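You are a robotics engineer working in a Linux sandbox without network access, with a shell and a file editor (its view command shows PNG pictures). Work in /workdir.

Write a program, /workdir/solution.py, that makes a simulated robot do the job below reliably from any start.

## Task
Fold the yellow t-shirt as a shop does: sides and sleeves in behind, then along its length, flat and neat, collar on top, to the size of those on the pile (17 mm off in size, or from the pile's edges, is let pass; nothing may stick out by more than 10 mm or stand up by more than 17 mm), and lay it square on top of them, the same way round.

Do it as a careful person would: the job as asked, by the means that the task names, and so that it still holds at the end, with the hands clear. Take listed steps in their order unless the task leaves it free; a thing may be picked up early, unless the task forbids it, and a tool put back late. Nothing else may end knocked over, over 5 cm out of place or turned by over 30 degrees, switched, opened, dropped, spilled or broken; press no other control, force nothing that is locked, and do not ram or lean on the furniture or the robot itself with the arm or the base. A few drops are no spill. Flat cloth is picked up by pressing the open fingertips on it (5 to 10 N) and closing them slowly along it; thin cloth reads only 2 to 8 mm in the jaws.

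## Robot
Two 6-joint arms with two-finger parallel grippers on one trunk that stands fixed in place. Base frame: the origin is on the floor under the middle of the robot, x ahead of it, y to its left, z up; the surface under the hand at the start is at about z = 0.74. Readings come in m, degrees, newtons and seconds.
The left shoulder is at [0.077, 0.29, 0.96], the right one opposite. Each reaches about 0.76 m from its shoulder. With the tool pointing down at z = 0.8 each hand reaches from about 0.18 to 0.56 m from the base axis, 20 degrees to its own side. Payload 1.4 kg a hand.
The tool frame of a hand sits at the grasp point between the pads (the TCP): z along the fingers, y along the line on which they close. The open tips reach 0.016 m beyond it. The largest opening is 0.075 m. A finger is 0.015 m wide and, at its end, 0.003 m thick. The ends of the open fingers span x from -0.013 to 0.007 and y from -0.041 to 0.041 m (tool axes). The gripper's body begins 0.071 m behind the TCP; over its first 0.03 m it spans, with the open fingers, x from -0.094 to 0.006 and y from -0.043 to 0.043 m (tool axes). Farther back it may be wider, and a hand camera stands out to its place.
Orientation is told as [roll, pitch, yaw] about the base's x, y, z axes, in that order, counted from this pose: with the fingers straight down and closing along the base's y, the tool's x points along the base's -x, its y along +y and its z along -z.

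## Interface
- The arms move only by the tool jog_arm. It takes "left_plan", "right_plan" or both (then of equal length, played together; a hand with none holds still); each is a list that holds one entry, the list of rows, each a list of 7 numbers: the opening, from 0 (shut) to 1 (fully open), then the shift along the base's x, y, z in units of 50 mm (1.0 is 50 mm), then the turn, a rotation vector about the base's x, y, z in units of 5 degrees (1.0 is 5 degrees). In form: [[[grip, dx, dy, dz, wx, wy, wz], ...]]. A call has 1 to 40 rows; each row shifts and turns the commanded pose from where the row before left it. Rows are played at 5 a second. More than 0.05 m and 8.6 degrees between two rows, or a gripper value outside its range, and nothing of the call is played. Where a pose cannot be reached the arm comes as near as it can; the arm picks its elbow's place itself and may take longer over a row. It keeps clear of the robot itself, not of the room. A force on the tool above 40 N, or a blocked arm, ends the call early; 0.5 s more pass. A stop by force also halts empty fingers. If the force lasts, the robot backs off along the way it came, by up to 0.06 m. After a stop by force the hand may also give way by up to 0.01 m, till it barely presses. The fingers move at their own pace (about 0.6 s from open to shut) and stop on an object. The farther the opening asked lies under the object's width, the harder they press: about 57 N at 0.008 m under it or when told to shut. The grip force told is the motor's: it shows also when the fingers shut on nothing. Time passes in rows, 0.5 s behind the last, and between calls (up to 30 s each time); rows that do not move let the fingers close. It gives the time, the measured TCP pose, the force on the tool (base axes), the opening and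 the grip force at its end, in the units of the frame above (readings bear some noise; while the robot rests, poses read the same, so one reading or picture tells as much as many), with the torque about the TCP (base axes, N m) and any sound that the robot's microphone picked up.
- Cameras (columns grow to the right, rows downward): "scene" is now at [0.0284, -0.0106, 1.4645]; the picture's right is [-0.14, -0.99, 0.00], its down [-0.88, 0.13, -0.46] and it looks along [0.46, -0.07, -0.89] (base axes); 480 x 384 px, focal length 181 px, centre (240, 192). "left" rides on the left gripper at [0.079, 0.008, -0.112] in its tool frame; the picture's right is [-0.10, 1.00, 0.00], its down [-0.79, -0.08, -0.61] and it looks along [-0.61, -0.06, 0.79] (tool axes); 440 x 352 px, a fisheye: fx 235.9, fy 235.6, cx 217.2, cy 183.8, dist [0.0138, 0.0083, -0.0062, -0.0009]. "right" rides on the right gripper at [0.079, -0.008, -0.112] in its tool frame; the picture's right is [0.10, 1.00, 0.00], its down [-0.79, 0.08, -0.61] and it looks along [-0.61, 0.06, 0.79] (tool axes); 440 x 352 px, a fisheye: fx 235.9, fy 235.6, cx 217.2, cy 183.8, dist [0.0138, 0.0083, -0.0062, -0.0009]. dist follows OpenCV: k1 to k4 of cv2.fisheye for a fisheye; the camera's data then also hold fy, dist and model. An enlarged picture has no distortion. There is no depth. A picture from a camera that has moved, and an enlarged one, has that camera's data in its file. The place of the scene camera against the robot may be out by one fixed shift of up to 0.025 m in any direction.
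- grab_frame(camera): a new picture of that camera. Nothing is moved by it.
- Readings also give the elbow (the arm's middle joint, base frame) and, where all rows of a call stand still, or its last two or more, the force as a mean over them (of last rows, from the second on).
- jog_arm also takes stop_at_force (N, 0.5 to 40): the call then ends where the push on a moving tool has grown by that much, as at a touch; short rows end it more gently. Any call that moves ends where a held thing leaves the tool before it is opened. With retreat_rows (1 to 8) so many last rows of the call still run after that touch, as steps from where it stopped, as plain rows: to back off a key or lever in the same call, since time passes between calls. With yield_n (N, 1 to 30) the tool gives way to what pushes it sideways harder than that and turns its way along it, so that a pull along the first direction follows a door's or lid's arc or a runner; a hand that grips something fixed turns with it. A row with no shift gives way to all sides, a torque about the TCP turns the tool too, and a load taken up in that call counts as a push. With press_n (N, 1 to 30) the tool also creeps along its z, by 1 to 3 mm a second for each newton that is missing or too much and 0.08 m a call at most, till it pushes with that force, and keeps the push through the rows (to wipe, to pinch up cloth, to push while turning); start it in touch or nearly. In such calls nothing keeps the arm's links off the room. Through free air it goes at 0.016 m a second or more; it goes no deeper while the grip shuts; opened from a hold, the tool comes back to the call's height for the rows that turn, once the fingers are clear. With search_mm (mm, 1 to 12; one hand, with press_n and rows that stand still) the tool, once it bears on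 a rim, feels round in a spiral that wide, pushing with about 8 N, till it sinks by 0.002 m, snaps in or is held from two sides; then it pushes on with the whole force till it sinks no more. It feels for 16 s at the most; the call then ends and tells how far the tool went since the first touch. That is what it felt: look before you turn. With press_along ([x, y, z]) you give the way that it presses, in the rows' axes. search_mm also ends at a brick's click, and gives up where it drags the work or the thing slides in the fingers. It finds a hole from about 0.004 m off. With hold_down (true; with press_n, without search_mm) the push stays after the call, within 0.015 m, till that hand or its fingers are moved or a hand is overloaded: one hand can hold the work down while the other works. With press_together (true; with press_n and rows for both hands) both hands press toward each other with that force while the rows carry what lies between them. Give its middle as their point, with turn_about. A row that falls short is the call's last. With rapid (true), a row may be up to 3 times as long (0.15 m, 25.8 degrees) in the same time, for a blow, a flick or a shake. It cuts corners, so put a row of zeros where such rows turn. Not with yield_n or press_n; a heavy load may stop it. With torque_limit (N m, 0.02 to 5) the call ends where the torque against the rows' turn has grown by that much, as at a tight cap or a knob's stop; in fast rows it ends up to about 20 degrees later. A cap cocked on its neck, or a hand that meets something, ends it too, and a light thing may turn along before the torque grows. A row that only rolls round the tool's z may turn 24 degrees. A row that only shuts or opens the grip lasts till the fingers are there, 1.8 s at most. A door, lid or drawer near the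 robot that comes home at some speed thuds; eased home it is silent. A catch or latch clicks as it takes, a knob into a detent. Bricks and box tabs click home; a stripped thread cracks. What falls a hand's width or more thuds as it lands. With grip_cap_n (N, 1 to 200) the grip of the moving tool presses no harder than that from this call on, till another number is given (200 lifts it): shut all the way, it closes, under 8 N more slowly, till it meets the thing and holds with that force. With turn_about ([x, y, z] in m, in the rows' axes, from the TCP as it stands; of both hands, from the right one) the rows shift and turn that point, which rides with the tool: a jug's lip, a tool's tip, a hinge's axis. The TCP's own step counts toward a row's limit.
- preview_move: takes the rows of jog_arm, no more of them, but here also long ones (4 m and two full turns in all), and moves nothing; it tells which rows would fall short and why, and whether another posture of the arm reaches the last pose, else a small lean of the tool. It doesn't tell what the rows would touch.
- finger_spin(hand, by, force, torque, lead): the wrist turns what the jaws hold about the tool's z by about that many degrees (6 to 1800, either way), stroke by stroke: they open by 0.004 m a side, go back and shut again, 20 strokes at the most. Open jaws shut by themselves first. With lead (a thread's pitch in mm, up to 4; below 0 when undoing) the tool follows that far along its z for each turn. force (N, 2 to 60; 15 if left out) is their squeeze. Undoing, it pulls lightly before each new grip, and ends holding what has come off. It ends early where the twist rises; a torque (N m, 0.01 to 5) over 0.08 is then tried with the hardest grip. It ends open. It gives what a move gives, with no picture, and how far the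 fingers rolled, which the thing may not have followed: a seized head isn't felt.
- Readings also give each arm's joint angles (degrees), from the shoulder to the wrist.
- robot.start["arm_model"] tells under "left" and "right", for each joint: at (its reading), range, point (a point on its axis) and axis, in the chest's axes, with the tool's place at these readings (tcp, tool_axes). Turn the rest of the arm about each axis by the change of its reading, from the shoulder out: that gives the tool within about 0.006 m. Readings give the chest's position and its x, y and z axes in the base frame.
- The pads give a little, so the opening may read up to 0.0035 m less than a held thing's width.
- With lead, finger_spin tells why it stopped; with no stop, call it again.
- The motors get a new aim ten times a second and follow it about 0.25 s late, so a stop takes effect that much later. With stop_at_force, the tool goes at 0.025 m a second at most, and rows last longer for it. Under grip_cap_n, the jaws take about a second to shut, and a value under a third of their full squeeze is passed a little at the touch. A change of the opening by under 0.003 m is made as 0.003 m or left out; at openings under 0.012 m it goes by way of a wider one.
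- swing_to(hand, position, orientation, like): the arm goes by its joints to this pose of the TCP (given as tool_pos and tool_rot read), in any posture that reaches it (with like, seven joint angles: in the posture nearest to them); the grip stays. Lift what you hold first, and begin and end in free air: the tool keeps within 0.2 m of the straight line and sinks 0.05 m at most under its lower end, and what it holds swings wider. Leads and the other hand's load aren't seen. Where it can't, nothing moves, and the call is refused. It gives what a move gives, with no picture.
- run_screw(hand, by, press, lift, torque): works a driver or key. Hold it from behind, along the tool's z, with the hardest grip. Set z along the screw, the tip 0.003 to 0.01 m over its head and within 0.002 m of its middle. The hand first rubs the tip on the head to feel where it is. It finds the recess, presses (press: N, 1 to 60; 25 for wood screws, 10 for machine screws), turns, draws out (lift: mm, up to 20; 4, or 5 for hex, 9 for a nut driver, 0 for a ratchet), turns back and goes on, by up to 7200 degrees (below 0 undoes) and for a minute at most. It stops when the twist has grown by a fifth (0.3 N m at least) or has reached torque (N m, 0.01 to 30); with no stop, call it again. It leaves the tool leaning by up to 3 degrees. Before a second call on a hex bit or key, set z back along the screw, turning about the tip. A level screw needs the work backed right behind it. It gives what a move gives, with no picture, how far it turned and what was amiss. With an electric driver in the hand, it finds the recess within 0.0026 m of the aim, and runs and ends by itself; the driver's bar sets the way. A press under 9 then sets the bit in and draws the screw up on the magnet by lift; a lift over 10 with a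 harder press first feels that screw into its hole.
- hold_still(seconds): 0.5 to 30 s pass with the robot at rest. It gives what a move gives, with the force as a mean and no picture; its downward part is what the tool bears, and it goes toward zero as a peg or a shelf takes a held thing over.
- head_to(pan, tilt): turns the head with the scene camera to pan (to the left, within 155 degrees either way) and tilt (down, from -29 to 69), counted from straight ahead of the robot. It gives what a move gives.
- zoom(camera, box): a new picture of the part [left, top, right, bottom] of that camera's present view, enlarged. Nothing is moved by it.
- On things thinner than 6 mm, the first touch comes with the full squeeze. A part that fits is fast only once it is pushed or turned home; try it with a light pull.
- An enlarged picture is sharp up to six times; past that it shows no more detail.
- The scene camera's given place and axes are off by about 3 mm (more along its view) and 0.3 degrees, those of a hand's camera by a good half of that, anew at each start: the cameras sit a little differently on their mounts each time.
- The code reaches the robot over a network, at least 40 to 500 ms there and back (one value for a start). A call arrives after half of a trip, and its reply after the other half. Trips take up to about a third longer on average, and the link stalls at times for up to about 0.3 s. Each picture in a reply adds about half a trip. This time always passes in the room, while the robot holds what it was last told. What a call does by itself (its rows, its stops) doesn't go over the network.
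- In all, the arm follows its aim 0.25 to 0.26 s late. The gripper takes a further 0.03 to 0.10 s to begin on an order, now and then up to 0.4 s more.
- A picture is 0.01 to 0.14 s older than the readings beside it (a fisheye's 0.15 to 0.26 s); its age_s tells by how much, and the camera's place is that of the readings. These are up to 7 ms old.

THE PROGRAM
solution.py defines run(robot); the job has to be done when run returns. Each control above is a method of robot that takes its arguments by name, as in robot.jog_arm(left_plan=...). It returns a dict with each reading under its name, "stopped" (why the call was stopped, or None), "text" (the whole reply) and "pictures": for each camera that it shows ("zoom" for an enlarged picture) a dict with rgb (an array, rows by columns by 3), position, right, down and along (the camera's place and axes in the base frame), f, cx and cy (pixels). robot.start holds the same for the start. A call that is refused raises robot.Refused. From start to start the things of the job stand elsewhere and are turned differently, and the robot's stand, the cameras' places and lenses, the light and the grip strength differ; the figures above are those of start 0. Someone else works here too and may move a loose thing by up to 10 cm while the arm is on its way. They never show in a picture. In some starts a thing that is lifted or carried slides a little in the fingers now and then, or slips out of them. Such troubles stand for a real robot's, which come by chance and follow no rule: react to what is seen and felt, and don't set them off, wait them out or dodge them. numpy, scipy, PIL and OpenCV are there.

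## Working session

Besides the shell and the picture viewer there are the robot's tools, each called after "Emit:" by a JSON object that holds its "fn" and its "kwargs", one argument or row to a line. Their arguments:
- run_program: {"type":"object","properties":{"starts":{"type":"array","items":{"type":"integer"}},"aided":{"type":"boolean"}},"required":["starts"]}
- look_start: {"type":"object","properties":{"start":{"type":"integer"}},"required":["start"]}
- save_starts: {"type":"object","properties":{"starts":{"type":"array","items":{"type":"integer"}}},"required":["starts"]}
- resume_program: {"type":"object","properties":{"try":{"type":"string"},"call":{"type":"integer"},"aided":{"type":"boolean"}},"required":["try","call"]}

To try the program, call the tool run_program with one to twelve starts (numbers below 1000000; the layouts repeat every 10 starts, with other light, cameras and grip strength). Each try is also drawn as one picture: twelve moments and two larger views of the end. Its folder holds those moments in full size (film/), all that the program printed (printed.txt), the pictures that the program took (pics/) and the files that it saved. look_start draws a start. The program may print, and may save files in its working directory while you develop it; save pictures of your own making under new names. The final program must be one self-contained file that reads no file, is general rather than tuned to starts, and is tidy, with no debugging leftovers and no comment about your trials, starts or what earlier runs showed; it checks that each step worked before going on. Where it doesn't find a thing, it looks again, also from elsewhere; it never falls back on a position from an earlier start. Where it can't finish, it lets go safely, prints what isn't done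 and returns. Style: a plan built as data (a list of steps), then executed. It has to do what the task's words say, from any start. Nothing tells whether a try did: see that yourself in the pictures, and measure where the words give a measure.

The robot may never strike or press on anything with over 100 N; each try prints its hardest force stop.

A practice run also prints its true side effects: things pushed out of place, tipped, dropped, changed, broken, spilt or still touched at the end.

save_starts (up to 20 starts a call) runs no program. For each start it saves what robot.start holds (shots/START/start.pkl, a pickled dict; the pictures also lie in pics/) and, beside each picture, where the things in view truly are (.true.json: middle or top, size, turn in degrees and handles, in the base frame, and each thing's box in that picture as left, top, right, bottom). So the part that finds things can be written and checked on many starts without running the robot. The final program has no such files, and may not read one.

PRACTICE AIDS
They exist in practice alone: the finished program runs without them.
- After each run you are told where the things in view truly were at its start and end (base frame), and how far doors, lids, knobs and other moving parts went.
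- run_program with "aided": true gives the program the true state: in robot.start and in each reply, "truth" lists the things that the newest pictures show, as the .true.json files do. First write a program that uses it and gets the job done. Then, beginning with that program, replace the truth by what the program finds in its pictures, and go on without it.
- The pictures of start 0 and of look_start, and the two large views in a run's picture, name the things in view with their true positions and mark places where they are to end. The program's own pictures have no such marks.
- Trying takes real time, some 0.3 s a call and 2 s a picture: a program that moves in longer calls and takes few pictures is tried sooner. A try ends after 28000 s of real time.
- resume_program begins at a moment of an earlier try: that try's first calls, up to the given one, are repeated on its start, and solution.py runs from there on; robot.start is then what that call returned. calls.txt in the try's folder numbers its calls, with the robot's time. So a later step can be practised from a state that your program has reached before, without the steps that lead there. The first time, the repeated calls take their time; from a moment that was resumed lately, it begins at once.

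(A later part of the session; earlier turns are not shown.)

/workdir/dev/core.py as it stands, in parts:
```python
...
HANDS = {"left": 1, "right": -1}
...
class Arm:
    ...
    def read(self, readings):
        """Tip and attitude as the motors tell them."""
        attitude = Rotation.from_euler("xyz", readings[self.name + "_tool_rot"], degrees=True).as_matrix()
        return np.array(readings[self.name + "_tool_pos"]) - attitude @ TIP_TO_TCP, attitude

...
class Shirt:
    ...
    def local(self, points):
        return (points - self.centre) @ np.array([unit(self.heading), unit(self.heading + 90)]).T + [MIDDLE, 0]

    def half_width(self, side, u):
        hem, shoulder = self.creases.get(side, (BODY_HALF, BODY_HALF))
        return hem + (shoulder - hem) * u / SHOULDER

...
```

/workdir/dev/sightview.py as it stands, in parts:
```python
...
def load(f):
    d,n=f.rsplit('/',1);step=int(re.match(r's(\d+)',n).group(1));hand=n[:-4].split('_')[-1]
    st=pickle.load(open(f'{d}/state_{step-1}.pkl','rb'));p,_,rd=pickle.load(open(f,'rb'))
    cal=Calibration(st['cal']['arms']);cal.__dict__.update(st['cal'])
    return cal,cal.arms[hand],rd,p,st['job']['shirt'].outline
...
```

View /workdir/dev/m.png

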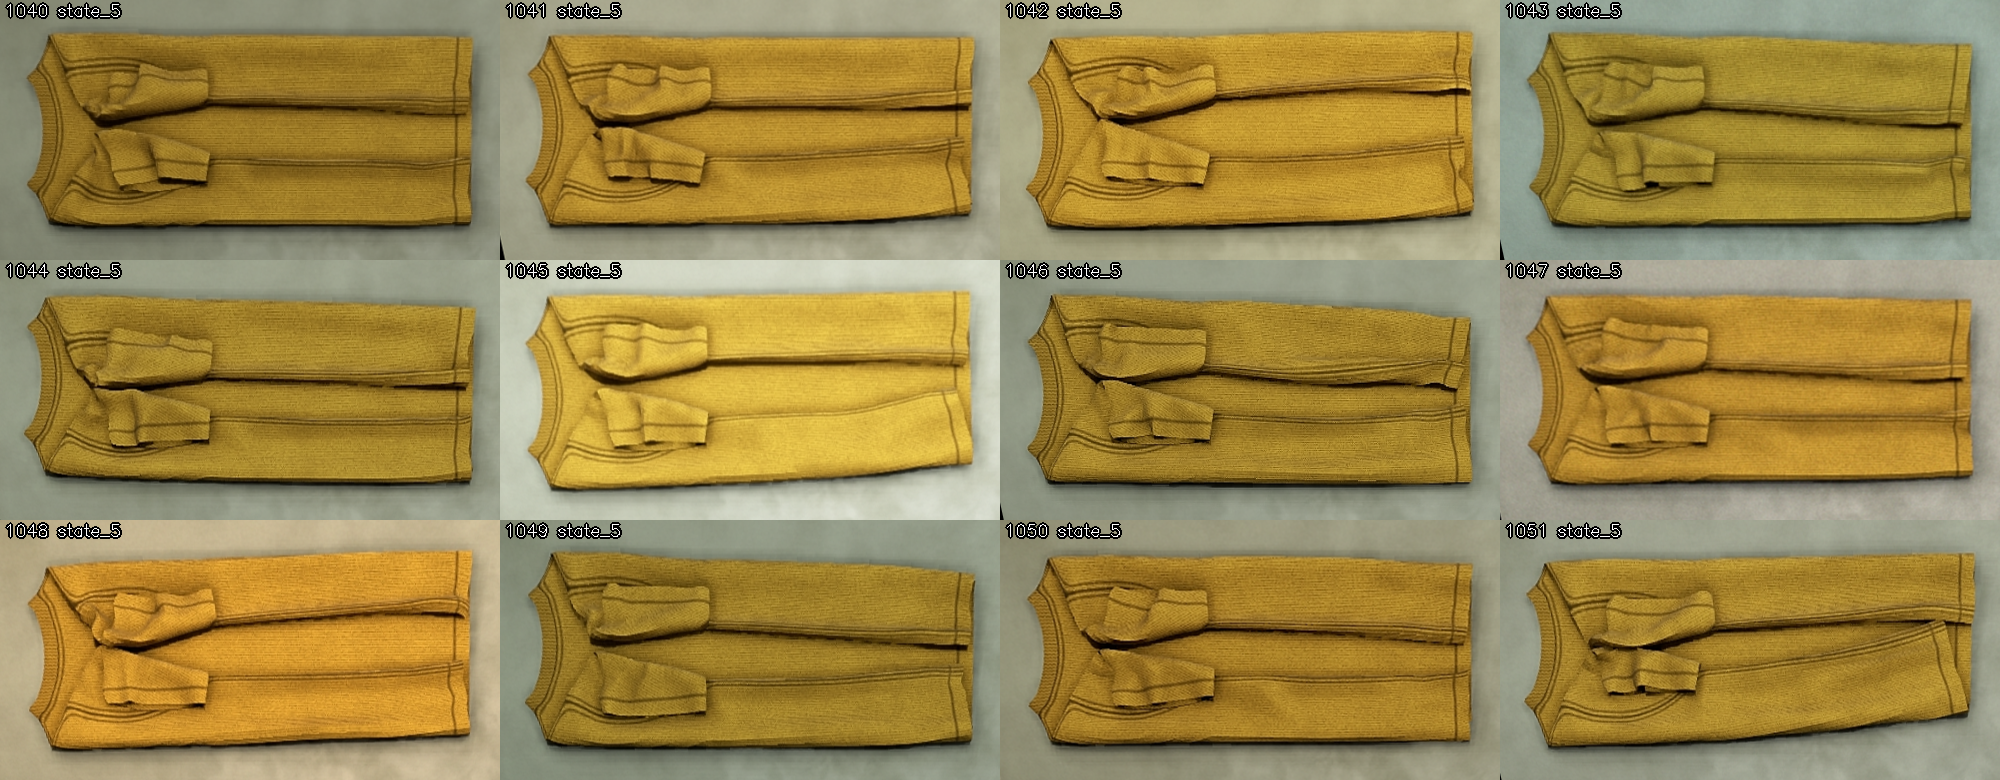

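```bash
cd /workdir; for d in 034_start1051 032_start1038 034_start1042 034_start1045 034_start1050 034_start1044; do echo == $d; sed -n '/^## 3/,/^## 4/p' runs/$d/log.txt | cut -c1-150; done; python dev/fitview.py c=4 s=.8 w=.6 h=.6 m=1 runs/034_start1051/state_[23].pkl runs/032_start1038/state_[23].pkl  runs/034_start1042/state_[23].pkl runs/034_start1050/state_[23].pkl
```

```text
== 034_start1051
## 3 fold the near side in
   16 hover      t=28 w=126 l p=[272 202 772] o=[-90   0   0] err=[-2.8 -2.5 -2.4] F=[0.8 1.6 2.6] op=49.8 gf=0
   16 hover      t=28 w=126 r p=[ 318 -126  772] o=[90  0  0] err=[-4.2  1.7 -3. ] F=[0.  0.9 1.2] op=44.8 gf=0
   17 sight r True [1.  2.6] innov [ 3.7  0.1  0.2  0.1  0.7 -1.2] sd [1.1 1.1 2.6 1.3 0.9 0.5]
   18 sight l True [0.8 0.9] innov [-1.   3.6 -0.3  0.1 -0.2 -0.5] sd [1.4 1.2 1.9 0.8 0.9 0.5]
   19 pinch      t=32 w=173 l p=[295 202 742] o=[-90   0   0] err=[-9.5  1.5  0. ] F=[-4.8  0.5  9. ] op=2.7 gf=53
   19 pinch      t=32 w=173 r p=[ 338 -127  742] o=[90  0  0] err=[-10.4  -3.5  -0.7] F=[-5.4 -1.   7.8] op=0.0 gf=33
   20 pinch      t=33 w=189 r p=[ 318 -126  767] o=[90  0  0] err=[-1.  -0.1 -0.3] F=[ 5.   3.4 -3. ] op=53.2 gf=0
   21 pinch      t=37 w=243 r p=[ 342 -127  742] o=[90  0  0] err=[-12.2  -2.9  -0.7] F=[-4.6 -1.2  9.1] op=6.8 gf=9
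   22 fold_side  t=40 w=283 l p=[429 206 758] o=[-90   0   0] err=[-1.4 -1.1 -2.2] F=[-8.6  2.2  2.3] op=2.7 gf=53
   22 fold_side  t=40 w=283 r p=[ 411 -128  754] o=[90  0  0] err=[-1.2  1.6 -1.6] F=[-4.4 -2.2  1.1] op=6.8 gf=8
   23 let_go     t=43 w=307 l p=[467 207 818] o=[-90   0   0] err=[-2.1 -2.3 -1.7] F=[-6.5  1.8 -3.1] op=17.9 gf=0
   23 let_go     t=43 w=307 r p=[ 449 -128  814] o=[90  0  0] err=[-1.8  0.7 -2.2] F=[-2.  -0.4 -2.4] op=17.9 gf=0
   26 shirt m=[450.7  65.9] h=87.5 ax=87.5 left=[ 62.6 104.2] W=251 L=449 res=1.2 out=3.7 in=-7.3 top 0.765
IGNORED the left side is folded askew
IGNORED the left side is folded askew
== state 3 saved at call 26
## 4 draw the shirt nearer
== 032_start1038
## 3 fold the near side in
   16 hover      t=34 w=105 l p=[267 192 772] o=[-88   0   0] err=[-4.5 -3.8 -1. ] F=[0.3 0.1 2.2] op=49.9 gf=0
   16 hover      t=34 w=105 r p=[ 328 -135  772] o=[92  0  0] err=[-6.4  1.2 -0.6] F=[0.8 0.4 1.8] op=45.1 gf=0
   17 sight r True [1.  1.5] innov [ 1.9  1.6  0.8  0.2  0.6 -1. ] sd [1.1 1.2 2.8 1.3 0.9 0.5]
   18 sight l True [0.8 2.5] innov [-2.1 -2.5  1.3 -0.5 -0.1 -1.4] sd [1.4 1.2 1.9 0.8 0.9 0.5]
   19 pinch      t=39 w=142 l p=[290 193 742] o=[-88   0   0] err=[-6.9  2.1  4. ] F=[-5.6 -0.2 13.6] op=2.9 gf=55
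   19 pinch      t=39 w=142 r p=[ 348 -134  742] o=[92  0  0] err=[-7.8 -4.  -1. ] F=[-4.5 -1.3  8.2] op=0.0 gf=42
   20 pinch      t=40 w=158 r p=[ 328 -135  767] o=[92  0  0] err=[-0.5 -0.9 -2.6] F=[ 4.6  2.9 -1. ] op=52.8 gf=0
   21 pinch      t=44 w=203 r p=[ 352 -134  742] o=[92  0  0] err=[-8.1 -2.5 -1. ] F=[-3.6 -0.7  8.8] op=2.9 gf=45
   22 fold_side  t=48 w=236 l p=[430 202 758] o=[-88   0   0] err=[-1.5 -1.1  0.5] F=[-5.7  1.6  1.7] op=2.9 gf=55
   22 fold_side  t=48 w=236 r p=[ 420 -132  754] o=[92  0  0] err=[ 0.1 -0.  -0.6] F=[-5.1 -1.7  2.7] op=2.9 gf=45
   23 let_go     t=51 w=265 l p=[465 204 818] o=[-88   0   0] err=[-1.2 -0.8 -1.9] F=[ 1.3 -1.9 -3.1] op=18.0 gf=0
   23 let_go     t=51 w=265 r p=[ 455 -130  814] o=[92  0  0] err=[-0.7 -1.6 -0.3] F=[-1.9  1.6 -4. ] op=18.0 gf=0
   26 shirt c=[455.7  68.3] h=90.2 ax=90.2 left=[68.3 98.7] W=251 L=450 res=0.9 out=3.3 in=-4.3
IGNORED the left side is folded askew
IGNORED the left side is folded askew
== state 3 saved at call 26
## 4 draw the shirt nearer
== 034_start1042
## 3 fold the near side in
   23 hover      t=50 w=190 l p=[277 190 772] o=[-90   0   0] err=[-5.7  0.8  0.5] F=[ 0.  -0.5  3.2] op=49.9 gf=0
   23 hover      t=50 w=190 r p=[ 327 -141  772] o=[90  0  0] err=[ -5.3   1.  -12.2] F=[ 0.7 -0.6  2.9] op=45.1 gf=0
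   24 sight r True [1. 2.] innov [ 0.6 -3.8 -1.6  0.1  0.3 -0.4] sd [1.1 1.2 2.5 1.  0.8 0.5]
   25 sight l True [0.9 0.7] innov [ 2.  -1.6  0.7 -0.1 -0.4 -0.3] sd [1.4 1.1 1.8 0.7 0.8 0.4]
   26 pinch      t=55 w=242 l p=[300 190 742] o=[-90   0   0] err=[-9.5  0.5  3. ] F=[-5.9  1.  12.6] op=2.8 gf=57
   26 pinch      t=55 w=242 r p=[ 347 -141  742] o=[90  0  0] err=[-5.2 -4.5 -3.3] F=[-4.2  0.2  9.5] op=2.8 gf=57
   27 fold_side  t=58 w=292 l p=[438 193 758] o=[-90   0   0] err=[-1.9 -0.6 -1.4] F=[-7.1  1.2  1.6] op=2.8 gf=56
   27 fold_side  t=58 w=292 r p=[ 419 -144  754] o=[90  0  0] err=[ 0.3 -3.7 -4.8] F=[-5.5 -1.6  1.3] op=2.8 gf=57
   28 let_go     t=61 w=329 l p=[476 194 818] o=[-90   0   0] err=[-2.3 -1.4 -1.9] F=[-2.7  0.1 -3.2] op=17.7 gf=0
   28 let_go     t=61 w=329 r p=[ 457 -143  814] o=[90  0  0] err=[-1.  -4.8 -7.6] F=[-3.  -0.1 -3.1] op=17.7 gf=0
   31 shirt m=[465.8  58.7] h=90.9 ax=90.9 left=[76.7 92.7] W=252 L=449 res=1.0 out=3.0 in=-5.6 top 0.763
== state 3 saved at call 31
## 4 draw the shirt nearer
== 034_start1045
## 3 fold the near side in
   44 hover      t=98 w=327 l p=[274 176 772] o=[-88   0   0] err=[-3.1 -0.4 -1.3] F=[-2.1  3.3  3.6] op=50.0 gf=0
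   44 hover      t=98 w=327 r p=[ 328 -149  772] o=[92  0  0] err=[-2.8  3.7 -1.3] F=[-0.2  0.2  2.6] op=44.5 gf=0
   45 sight r True [1.  1.2] innov [ 2.9  1.1  0.   0.   0.1 -0.3] sd [1.  1.  2.4 0.9 0.8 0.4]
   46 sight l True [1.  0.2] innov [-0.9  0.9  0.2 -0.2  0.1  0.1] sd [1.2 1.  1.6 0.7 0.7 0.4]
   47 pinch      t=104 w=363 l p=[296 176 742] o=[-88   0   0] err=[-6.3  1.7 -0.1] F=[-5.5  0.7  7.2] op=3.4 gf=41
   47 pinch      t=104 w=363 r p=[ 348 -148  742] o=[92  0  0] err=[-7.4 -0.3  0.4] F=[-4.7 -0.1  8.4] op=3.1 gf=46
   48 fold_side  t=107 w=403 l p=[434 185 758] o=[-88   0   0] err=[ 1.1 -0.5  0.7] F=[-5.3  1.3  1. ] op=3.4 gf=42
   48 fold_side  t=107 w=403 r p=[ 422 -144  754] o=[92  0  0] err=[-0.3  3.6  0.1] F=[-6.8 -2.7  3.1] op=3.1 gf=46
   49 let_go     t=114 w=466 l p=[471 188 818] o=[-88   0   0] err=[ 2.   1.  -0.4] F=[-1.4 -0.1 -3.8] op=18.4 gf=0
   49 let_go     t=114 w=466 r p=[ 460 -142  814] o=[92  0  0] err=[-2.   1.  -3.1] F=[-0.4  1.5 -3.3] op=18.0 gf=0
   52 shirt m=[463.1  54. ] h=90.8 ax=90.8 left=[80.9 94.8] W=255 L=447 res=1.2 out=2.8 in=-6.3 top 0.767
== state 3 saved at call 52
## 4 draw the shirt nearer
== 034_start1050
## 3 fold the near side in
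   16 hover      t=26 w=119 l p=[258 183 772] o=[-85   0   0] err=[-5.7 -0.9 -2.8] F=[ 0.  -1.3  4.6] op=49.7 gf=0
   16 hover      t=26 w=119 r p=[ 331 -141  772] o=[95  0  0] err=[-2.7 -1.5 -9. ] F=[-1.   0.3  2.2] op=45.4 gf=0
   17 sight r True [1.  0.9] innov [-3.  -1.7 -0.7  0.2  0.5 -0.5] sd [1.  1.1 2.5 1.3 0.9 0.5]
   18 sight l True [0.8 1. ] innov [-0.3  4.1  0.5  0.1 -0.3  0.2] sd [1.5 1.3 2.  0.8 0.9 0.5]
   19 pinch      t=30 w=169 l p=[281 185 742] o=[-85   0   0] err=[-8.9  0.7  1.2] F=[-5.  -0.3  9.7] op=3.0 gf=55
   19 pinch      t=30 w=169 r p=[ 351 -140  742] o=[95  0  0] err=[-4.5 -3.6 -1.5] F=[-5.   0.7  9.7] op=3.0 gf=57
   20 fold_side  t=34 w=216 l p=[417 199 758] o=[-85   0   0] err=[ 0.8 -2.9 -1.9] F=[-6.5  1.2  0.9] op=3.0 gf=54
   20 fold_side  t=34 w=216 r p=[ 423 -136  754] o=[95  0  0] err=[-0.6 -2.8 -5.4] F=[-5.7 -1.8  2.6] op=3.0 gf=57
   21 let_go     t=36 w=250 l p=[455 202 818] o=[-85   0   0] err=[-0.7 -2.2 -3.2] F=[-0.1 -0.5 -3.3] op=17.8 gf=0
   21 let_go     t=36 w=250 r p=[ 461 -133  814] o=[95  0  0] err=[ -4.4  -5.8 -10.2] F=[-0.9  0.9 -2.8] op=18.1 gf=0
   24 shirt m=[454.  68.] h=94.8 ax=94.8 left=[89.2 94. ] W=258 L=449 res=0.9 out=3.1 in=-6.2 top 0.766
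== state 3 saved at call 24
## 4 draw the shirt nearer
== 034_start1044
## 3 fold the near side in
   16 hover      t=26 w=102 l p=[265 189 772] o=[-88   0   0] err=[-5.9 -1.7 -1.8] F=[-0.5 -0.4  2.2] op=49.8 gf=0
   16 hover      t=26 w=102 r p=[ 324 -140  772] o=[92  0  0] err=[-3.1  1.1 -2.2] F=[-1.1  0.3  1.2] op=45.0 gf=0
   17 sight r True [1.  1.9] innov [-1.1 -5.  -2.2 -0.3  0.8 -0.9] sd [1.1 1.2 2.8 1.3 0.9 0.5]
   18 sight l True [0.9 1.5] innov [ 1.5  4.1  0.2  0.4 -0.4  0.6] sd [1.4 1.1 1.8 0.8 0.9 0.5]
   19 pinch      t=30 w=178 l p=[288 190 742] o=[-88   0   0] err=[-10.6   3.1   1.1] F=[-4.3 -0.5 10.1] op=3.0 gf=58
   19 pinch      t=30 w=178 r p=[ 344 -139  742] o=[92  0  0] err=[-8.4 -2.8 -1.8] F=[-4.4 -2.1  7.2] op=2.7 gf=59
   20 fold_side  t=33 w=288 l p=[425 200 758] o=[-88   0   0] err=[-1.9 -1.7 -0.2] F=[-4.2  0.7  2.3] op=3.0 gf=58
   20 fold_side  t=33 w=288 r p=[ 413 -138  754] o=[92  0  0] err=[-0.7  1.  -1.2] F=[-6.2 -2.3  1.7] op=2.7 gf=59
   21 let_go     t=35 w=327 l p=[463 202 818] o=[-88   0   0] err=[-1.8 -0.9 -1.2] F=[-3.7 -0.4 -2.9] op=18.0 gf=0
   21 let_go     t=35 w=327 r p=[ 451 -136  814] o=[92  0  0] err=[-1.8 -1.  -1.9] F=[-3.5 -0.4 -2.5] op=17.7 gf=0
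   24 shirt m=[456.5  69.6] h=92.3 ax=92.3 left=[92.  96.7] W=261 L=450 res=0.9 out=3.3 in=-5.3 top 0.768
== state 3 saved at call 24
## 4 draw the shirt nearer
(962, 1920, 3)
```

View /workdir/dev/m.png

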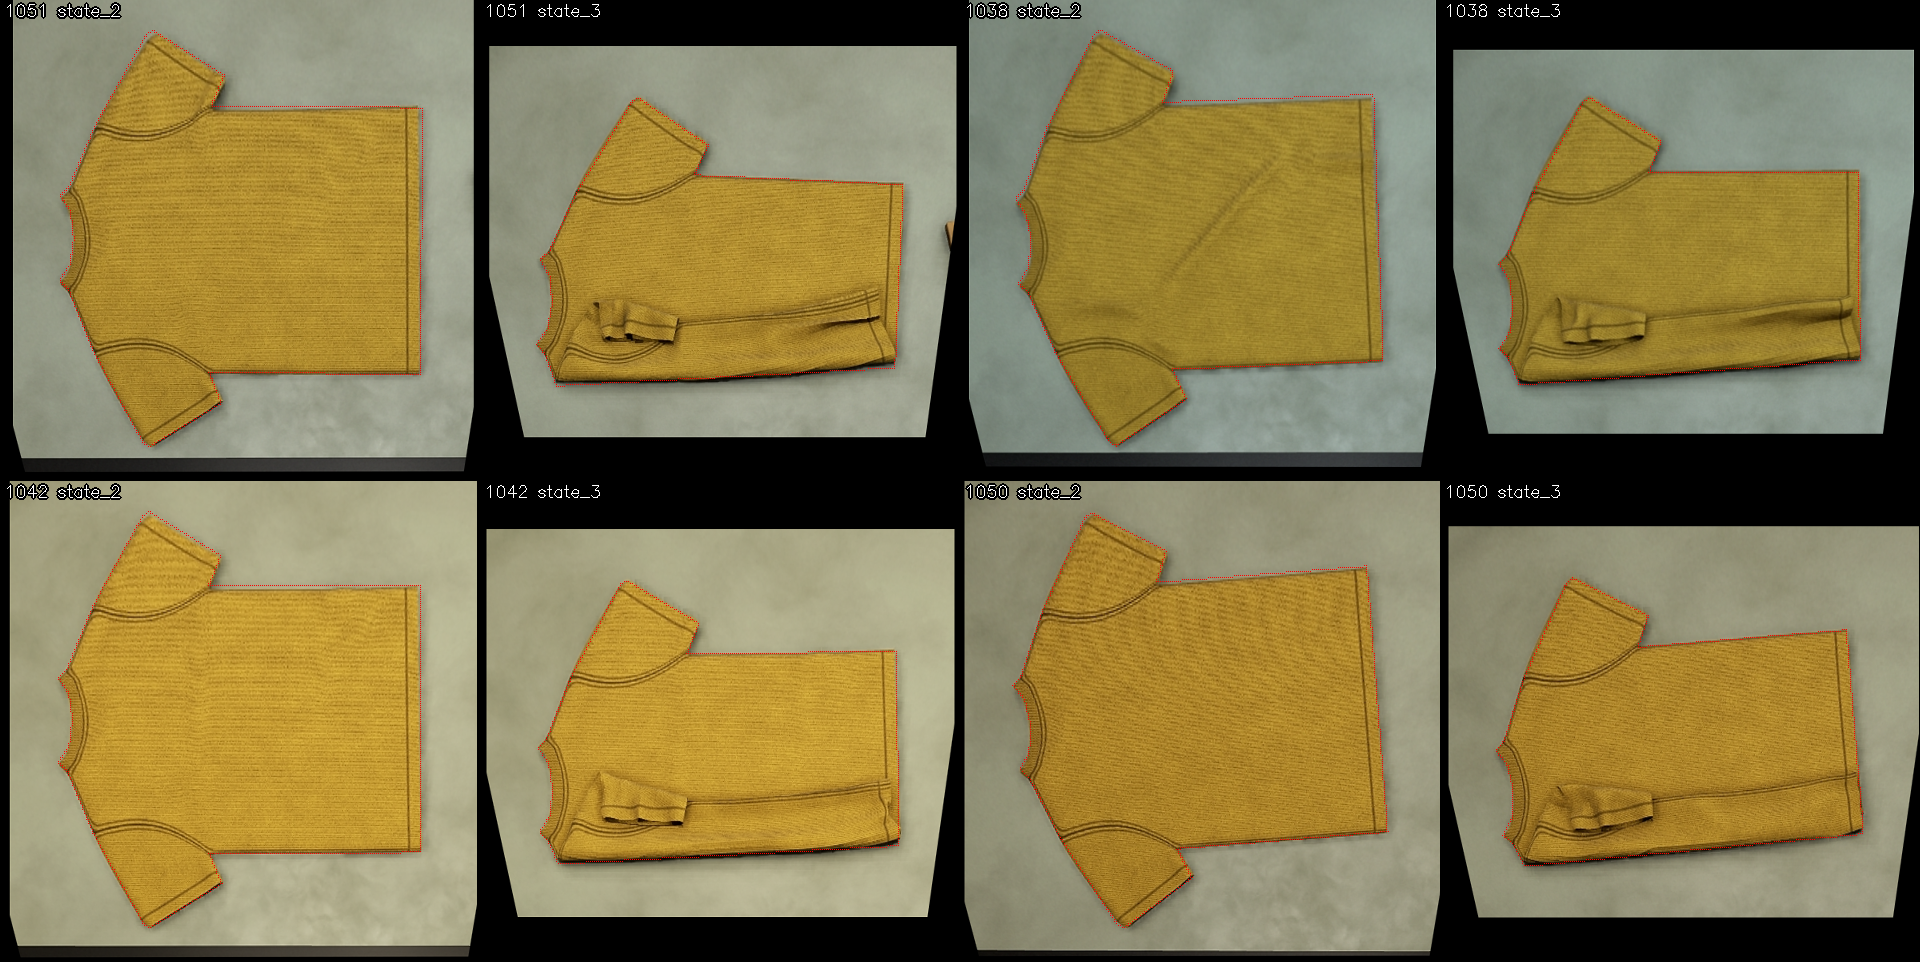

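```bash
cd /workdir; cat > dev/crease2.py <<'E'
import sys,glob,pickle,re;sys.path.insert(0,'/workdir/dev')
from core import *
np.set_printoptions(precision=1,suppress=True,linewidth=200)
def num(s): return np.array([float(x) for x in s.split()])
R={}
for d in sorted(sum((glob.glob(a) for a in sys.argv[1:]),[])):
    T=open(d+'/log.txt').read()
    for i,side in((3,'left'),(5,'right')):
        try: s=pickle.load(open(f'{d}/state_{i}.pkl','rb'))['job']['shirt'];s0=pickle.load(open(f'{d}/state_{i-1}.pkl','rb'))['job']['shirt']
        except Exception: continue
        t=T.split(f'## {i} ')[1].split('## ')[0];sg=HANDS[side]
        for h in'rl':
            P={}
            for m in re.finditer(r'(pinch|fold_side|hover) .* '+h+r' p=\[(.*?)\].*err=\[(.*?)\].*op=(\S+)',t): P[m[1]]=(num(m[2])+num(m[3]))[:2]/1000;op=m[4]
            (u,v),(u2,v2)=s.local(np.array([P['pinch'],P['fold_side']]))
            v0=s0.local(P['pinch'][None])[0,1]
            c=s.half_width(side,u)
            R.setdefault((side,h),[]).append([int(d[-4:]),v*sg*1e3,v0*sg*1e3,v2*sg*1e3,(v-v2)*sg*1e3,c*1e3,(c-(v+v2)/2*sg)*1e3,c*1e3+(v-v2)*sg*500,float(op),u*1e3,u2*1e3])
for k,r in R.items():
    r=np.array(r);print(k,'n, v_pinch(after), v_pinch(before), v_end, travel, crease, crease-mid, crease+travel/2, op, u,u2')
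    if k[1]=='r': print(r)
    print('mean',r.mean(0));print('sd  ',r.std(0))
E
python dev/crease2.py 'runs/032*' 'runs/034*'
```

```text
('left', 'r') n, v_pinch(after), v_pinch(before), v_end, travel, crease, crease-mid, crease+travel/2, op, u,u2
[[1030.   127.8  141.    52.3   75.5   90.7    0.6  128.4    3.1   22.1   25.3]
 [1031.   126.4  142.5   48.7   77.8   85.8   -1.8  124.7    2.9   22.7   26.4]
 [1032.   123.7  138.9   51.4   72.3   90.9    3.4  127.1    4.2   26.3   25.7]
 [1033.   124.6  137.8   42.6   82.    87.8    4.2  128.8    2.2   23.1   23.5]
 [1034.   132.3  142.5   58.9   73.3   96.7    1.1  133.3    2.5   23.4   22.9]
 [1035.   127.8  141.4   52.1   75.6   91.1    1.2  129.     3.4   23.3   25.1]
 [1036.   129.5  138.    52.    77.6   81.4   -9.3  120.2    3.7   25.4   22.7]
 [1037.   127.6  139.5   49.4   78.2   90.7    2.2  129.8    2.7   25.6   24.8]
 [1038.   112.5  136.8   36.3   76.2   69.8   -4.6  107.9    2.9   21.6   25.9]
 [1039.   130.1  142.5   54.    76.2   92.8    0.8  130.9    3.1   24.2   26. ]
 [1040.   127.5  138.    54.6   72.9   91.3    0.3  127.8    2.8   22.7   24. ]
 [1041.   127.7  142.9   46.8   80.9   83.3   -4.   123.7    2.9   23.3   26.6]
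 [1042.   127.2  137.    49.7   77.5   77.7  -10.8  116.4    2.8   25.2   21.8]
 [1043.   134.5  140.    53.5   81.    90.    -4.   130.5    2.5   25.8   25.1]
 [1044.   129.2  141.    52.3   76.8   92.2    1.4  130.6    2.7   20.3   22.1]
 [1045.   125.2  142.8   44.    81.2   81.8   -2.8  122.4    3.1   28.    34.8]
 [1046.   128.8  137.6   50.3   78.6   87.    -2.6  126.3    3.    24.6   20.8]
 [1047.   135.2  139.5   52.7   82.5   89.9   -4.1  131.2    3.    24.8   20.2]
 [1048.   130.3  138.9   51.6   78.7   78.8  -12.1  118.2    2.7   26.3   25.4]
 [1049.   128.3  144.1   47.4   80.9   84.6   -3.2  125.     2.9   22.7   26. ]
 [1050.   124.9  138.    48.9   76.    89.5    2.6  127.5    3.    25.6   24.1]
 [1051.   112.3  140.8   32.5   79.8   65.2   -7.2  105.     6.8   26.5   33.5]]
mean [1040.5  127.   140.1   49.2   77.8   85.9   -2.2  124.8    3.1   24.2   25.1]
sd   [6.3 5.4 2.1 5.8 2.9 7.5 4.5 7.2 0.9 1.8 3.4]
('left', 'l') n, v_pinch(after), v_pinch(before), v_end, travel, crease, crease-mid, crease+travel/2, op, u,u2
mean [1040.5  172.4  186.5   27.2  145.3   93.4   -6.4  166.     3.   358.3  358.5]
sd   [6.3 2.5 1.3 3.3 1.7 2.4 2.  1.9 0.2 2.8 2.9]
('right', 'r') n, v_pinch(after), v_pinch(before), v_end, travel, crease, crease-mid, crease+travel/2, op, u,u2
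[[1030.   126.   140.9   41.2   84.7   86.1    2.5  128.5    2.7   31.8   35.8]
 [1031.   129.4  140.1   54.7   74.7   92.5    0.5  129.8    3.    33.4   35. ]
 [1032.   131.6  142.5   46.8   84.8   86.6   -2.6  129.     2.9   32.8   33.9]
 [1033.   144.3  141.4   60.9   83.4   99.8   -2.8  141.5    3.    31.6   25.9]
 [1034.   130.1  139.5   34.3   95.8   84.     1.8  131.9    2.8   32.8   34.7]
 [1035.   126.8  138.9   44.9   81.9   89.9    4.   130.8    2.9   31.7   34.4]
 [1036.   129.   139.2   58.9   70.1   95.7    1.8  130.8    3.    30.9   32. ]
 [1037.   140.3  139.1   46.7   93.6   86.7   -6.8  133.5    2.7   33.    31.9]
 [1038.   135.1  142.4   72.8   62.3  108.8    4.9  140.     3.1   31.2   27.5]
 [1039.   128.9  137.1   36.6   92.4   84.     1.3  130.2    2.7   29.3   27.9]
 [1040.   144.1  143.6   58.    86.1   88.5  -12.5  131.6    2.8   36.7   34.4]
 [1041.   130.3  138.1   55.9   74.4   96.3    3.2  133.5    2.9   35.9   35.6]
 [1042.   134.9  144.2   69.2   65.7  104.     2.   136.9    2.3   30.6   23.8]
 [1043.   143.1  142.3   47.    96.2   82.1  -12.9  130.2    2.7   38.5   39.9]
 [1044.   127.1  135.7   34.9   92.2   82.8    1.9  129.     3.    31.8   32. ]
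 [1045.   132.6  141.5   59.2   73.4   96.4    0.5  133.1    3.1   36.3   36.6]
 [1046.   133.9  142.7   50.1   83.8   79.3  -12.7  121.2    3.    36.6   36.1]
 [1047.   143.9  143.5   47.1   96.7   84.3  -11.2  132.7    3.    34.6   34.4]
 [1048.   138.1  141.4   67.8   70.3  103.7    0.7  138.8    4.4   35.6   33. ]
 [1049.   126.1  136.7   43.7   82.4   87.1    2.2  128.2    2.9   32.8   34.5]
 [1050.   141.1  142.5   53.5   87.6   85.4  -11.8  129.3    2.7   35.6   32.9]
 [1051.   134.4  140.    68.6   65.8   99.4   -2.1  132.3    3.    34.2   32.3]]
mean [1040.5  134.1  140.6   52.4   81.7   91.1   -2.2  131.9    2.9   33.5   32.9]
sd   [ 6.3  6.2  2.3 11.  10.5  8.   6.   4.3  0.4  2.4  3.7]
('right', 'l') n, v_pinch(after), v_pinch(before), v_end, travel, crease, crease-mid, crease+travel/2, op, u,u2
mean [1040.5  175.5  188.9   30.4  145.1   93.5   -9.4  166.1    3.1  359.1  359.3]
sd   [6.3 1.9 1.5 5.7 5.1 2.6 2.3 1.8 0.2 3.7 3.9]
```

```bash
cd /workdir; cat > dev/track.py <<'E'
import sys,glob,re,numpy as np
np.set_printoptions(precision=1,suppress=True,linewidth=200)
def num(s): return np.array([float(x) for x in s.split()])
R={}
for d in sorted(sum((glob.glob(a) for a in sys.argv[1:]),[])):
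    T=open(d+'/log.txt').read();H={};line={'l':[],'r':[]}
    for m in re.finditer(r'^ +\d+ (\w+) +t=.*? ([lr]) p=\[(.*?)\].*err=\[(.*?)\]',T,re.M):
        e=num(m[4])
        if m[1]=='hover': H[m[2]]=e;line[m[2]].append(e[2])
        elif m[1] in('fold_side','fold_lengt','lay_on_pil') and np.abs(e).max()<20 and np.linalg.norm(H[m[2]])<12: R.setdefault((m[1],m[2]),[]).append(np.r_[H[m[2]],e])
    print(d[-4:],'l',np.round(line['l'][:8]),'r',np.round(line['r'][:12]))
for k,r in R.items():
    r=np.array(r);print(k,len(r),'hover',r[:,:3].mean(0),r[:,:3].std(0),'end',r[:,3:].mean(0),r[:,3:].std(0),'slope',np.array([np.polyfit(r[:,i],r[:,3+i],1)[0] for i in range(3)]),'sd diff',(r[:,3:]-r[:,:3]).std(0))
E
python dev/track.py 'runs/032*' 'runs/034*'
```

```text
1030 l [ 3. -1. -1.  2. -1.  3.  3. -0.] r [-3. -2. -4. -0.  1.  1.  1.  3. -1. -5. -5. -2.]
1031 l [ 4.  5. -2. -1. -1. -3. -1. -1.] r [-1.  4. -2. -0.  0.  1. -1.  1. -3. -0. -7.  2.]
1032 l [ 8.  4.  8. -1. -2.  2. -2. -1.] r [ -0.  -8.  -9. -10. -10.  -7.  -9.  -8.  -7.  -7.  -9. -11.]
1033 l [ 2.  5. -3. -1. -2. -2. -1. -1.] r [  0.  -6.  -9. -11.  -9. -10. -10.  -9.  -9. -11.  -9.  -9.]
1034 l [ 4. -2.  1. -2. -3. -2.  1. -1.] r [ -1.  -8.  -9.  -4.  -4.  -7.  -7.  -7.  -7.  -9. -10. -10.]
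1035 l [ 4.  0.  3. -0. -1. -3. -3. -1.] r [-0.  4.  6. -0. -2. -4. -4. -3.  1.  4. -0. -0.]
1036 l [ 3. -2. -2.  2. -2. -0. -1. -1.] r [ -1. -10.  -4.  -4.  -4.  -4.  -3.  -2.  -1.  -4.  -3.  -2.]
1037 l [ 6.  3. -0. -3.  8. -0. -1. -1.] r [-1. -4. -8. -8. -8. -7. -8. -1. -0.  1. -0. -0.]
1038 l [ 4. -1. -2. -1. -3. -0. -2.] r [-2. -1.  1. -1. -1. -3. -0.  2. -4. -4. -3. -3.]
1039 l [ 3. -1.  0. -2. -0. -0.  2. -0.] r [ 2. -1. -0. -1. -1. -0.  2.  5. -0. -8.  0.  0.]
1040 l [ 2. -3. -1. -1. -2.  1. -2. -0.] r [  2.  -9. -10.  -9.  -9.  -8.  -3.   0.  -1.  -1.   3.  -1.]
1041 l [ 7. -0. -0. -1. -2.  0. -1.  4.] r [ 2. -1. -3. -0.  1. -2. -2. -2. -3.  5. -0. -1.]
1042 l [ 4.  7.  0. -2. -1. -1. -0. -3.] r [  2. -10. -12.  -8.  -6.  -6.  -6.  -4.   2.   2.  -2.  -2.]
1043 l [ 2. -4. -1.  2.  1. -1.  0.] r [ -0. -10.  -7. -10. -10. -11.  -4.  -2.  -2.  -2.  -6.]
1044 l [ 2. -2. -2. -1. -3. -3. -0. -2.] r [-0. -2. -1.  0. -1. -2. -1. -3. -3. -8. -1. -4.]
1045 l [ 2.  4.  0.  3. -1. -1.  0. -3.] r [-1.  7. -3.  6. -2. -1. -2.  0. -1. -2.  1. -3.]
1046 l [ 3. -2. -0. -2. -4. -3.  1.] r [ -2. -10.  -1.  -4.   0.  -3.  -3.  -1.   1.  -2.  -1.]
1047 l [ 5. -2.  0. -3. -1. -0.  2.] r [  0.  -9.  -9.  -7.  -9. -11.  -6. -10.  -4.  -8.  -6.]
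1048 l [ 5.  5. -4. -1. -3. -2. -1.] r [-1. -6. -9. -8. -5. -7. -8.]
1049 l [ 5. -1. -1.  1. -2. -4. -1. -1.] r [ 0. -2. -2. -3. -0. -1.  1.  0. -0.  9.  0. -1.]
1050 l [ 4. -3. -2. -2.  2. -4. -3.  0.] r [ -1.  -9. -10. -11.  -6.  -7.  -7.  -7.  -9.  -6.  -7. -10.]
1051 l [ 6. -2. -2.  0. -3. -1.  1. -1.] r [-1. -3. -2.  0. -2. -0.  2. -1. -0. -5.  1.  0.]
('fold_side', 'l') 44 hover [-2.3 -0.9 -1.1] [2.4 1.4 2. ] end [-0.4 -0.7 -0.4] [1.2 1.3 1.1] slope [ 0.1  0.2 -0.1] sd diff [2.4 1.7 2.4]
('fold_side', 'r') 41 hover [-2.6  0.  -4.5] [2.  1.9 3.7] end [-0.4 -0.6 -2.9] [1.3 1.8 2.9] slope [0.1 0.7 0.7] sd diff [2.2 1.4 1.8]
('fold_lengt', 'l') 21 hover [-0.8  0.4 -1.1] [1.4 1.4 1.6] end [ 2.3 -2.6  5. ] [2.3 1.4 3.5] slope [1.1 0.1 0.1] sd diff [1.7 1.9 3.7]
('fold_lengt', 'r') 20 hover [-0.7 -1.2 -3.6] [1.2 1.8 3.2] end [2.2 1.6 3.6] [2.  2.3 3.9] slope [-0.3  0.8  0.8] sd diff [2.5 1.9 3. ]
('lay_on_pil', 'l') 14 hover [-1.3  1.2 -1.4] [2.  0.9 3. ] end [ 1.4 -2.1  1.6] [1.5 1.7 2.1] slope [ 0.1 -0.  -0.3] sd diff [2.2 1.9 4.2]
('lay_on_pil', 'r') 14 hover [-0.3 -1.6 -3.6] [2.3 2.  5.3] end [0.4 1.1 0.1] [2.  1.4 2.9] slope [0.3 0.3 0.3] sd diff [2.4 1.9 4.8]
```

```bash
cd /workdir; python dev/fitview.py c=8 s=1 w=.25 h=.5 m=1 runs/034_start104[147]/state_6.pkl runs/034_start1050/state_6.pkl runs/032_start103[0259]/state_6.pkl h=.5 m=0  runs/034_start104[147]/state_7.pkl runs/034_start1050/state_7.pkl runs/032_start103[0259]/state_7.pkl; for d in 034_start1041 034_start1044 034_start1047 034_start1050; do sed -n '/^## 7/,/^## 8/p' runs/$d/log.txt | grep -E "fold_len|shirt m"| cut -c1-150; done
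```

```text
(1000, 2000, 3)
   54 fold_lengt t=131 w=690 l p=[631  79 762] o=[-49  34  -8] err=[ 0.7 -3.   5.1] F=[ 8.7 -3.3  1.2] op=2.5 gf=53
   54 fold_lengt t=131 w=690 r p=[644 -66 762] o=[51 34  8] err=[ 8.6  7.4 12.4] F=[-18.2  -4.7   4. ] op=3.3 gf=53
   61 shirt m=[584.3   1.6] h=4.6 ax=6.6 left=[ 84.4 104.9] right=[95.4 85.6] end=[233.  229.7] W=188 L=221 res=1.9 out=10.9 in=-11.8 top 0.776
   53 fold_lengt t=100 w=658 l p=[618  79 762] o=[-47  34  -8] err=[ 1.4 -1.8  2.6] F=[-11.7   3.4   3.7] op=3.3 gf=45
   53 fold_lengt t=100 w=658 r p=[633 -55 762] o=[53 34  8] err=[1.9 1.1 4. ] F=[-11.7  -2.3   2.2] op=2.7 gf=57
   60 shirt m=[567.1   8.6] h=6.8 ax=4.9 left=[96.  91.6] right=[71.6 95.4] end=[238.1 221.4] W=183 L=222 res=1.8 out=7.6 in=-13.4 top 0.78
   53 fold_lengt t=112 w=636 l p=[604  95 762] o=[-47  34  -8] err=[-0.2 -2.1  4.6] F=[-9.6  2.4  2.4] op=3.2 gf=51
   53 fold_lengt t=112 w=636 r p=[619 -39 762] o=[53 34  8] err=[ 0.5 -1.8 -1.2] F=[-5.  -1.2  2.8] op=2.7 gf=56
   60 shirt m=[557.5  21.8] h=7.0 ax=3.1 left=[112.4  94.9] right=[58.4 98.9] end=[229.5 220.6] W=189 L=227 res=2.0 out=8.5 in=-14.6 top 0.779
   53 fold_lengt t=102 w=607 l p=[588  85 762] o=[-48  34  -8] err=[-1.6 -2.2 -0.1] F=[-5.7  1.9  3.5] op=3.8 gf=12
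   53 fold_lengt t=102 w=607 r p=[594 -57 762] o=[52 34  8] err=[ 1.4 -1.9 -1.1] F=[-14.9  -5.3   2.6] op=3.0 gf=52
   60 shirt m=[548.9  -5. ] h=4.8 ax=7.0 left=[ 77.9 100.8] right=[98.4 88.3] end=[225.2 232.2] W=186 L=223 res=1.7 out=12.5 in=-10.1 top 0.782
```

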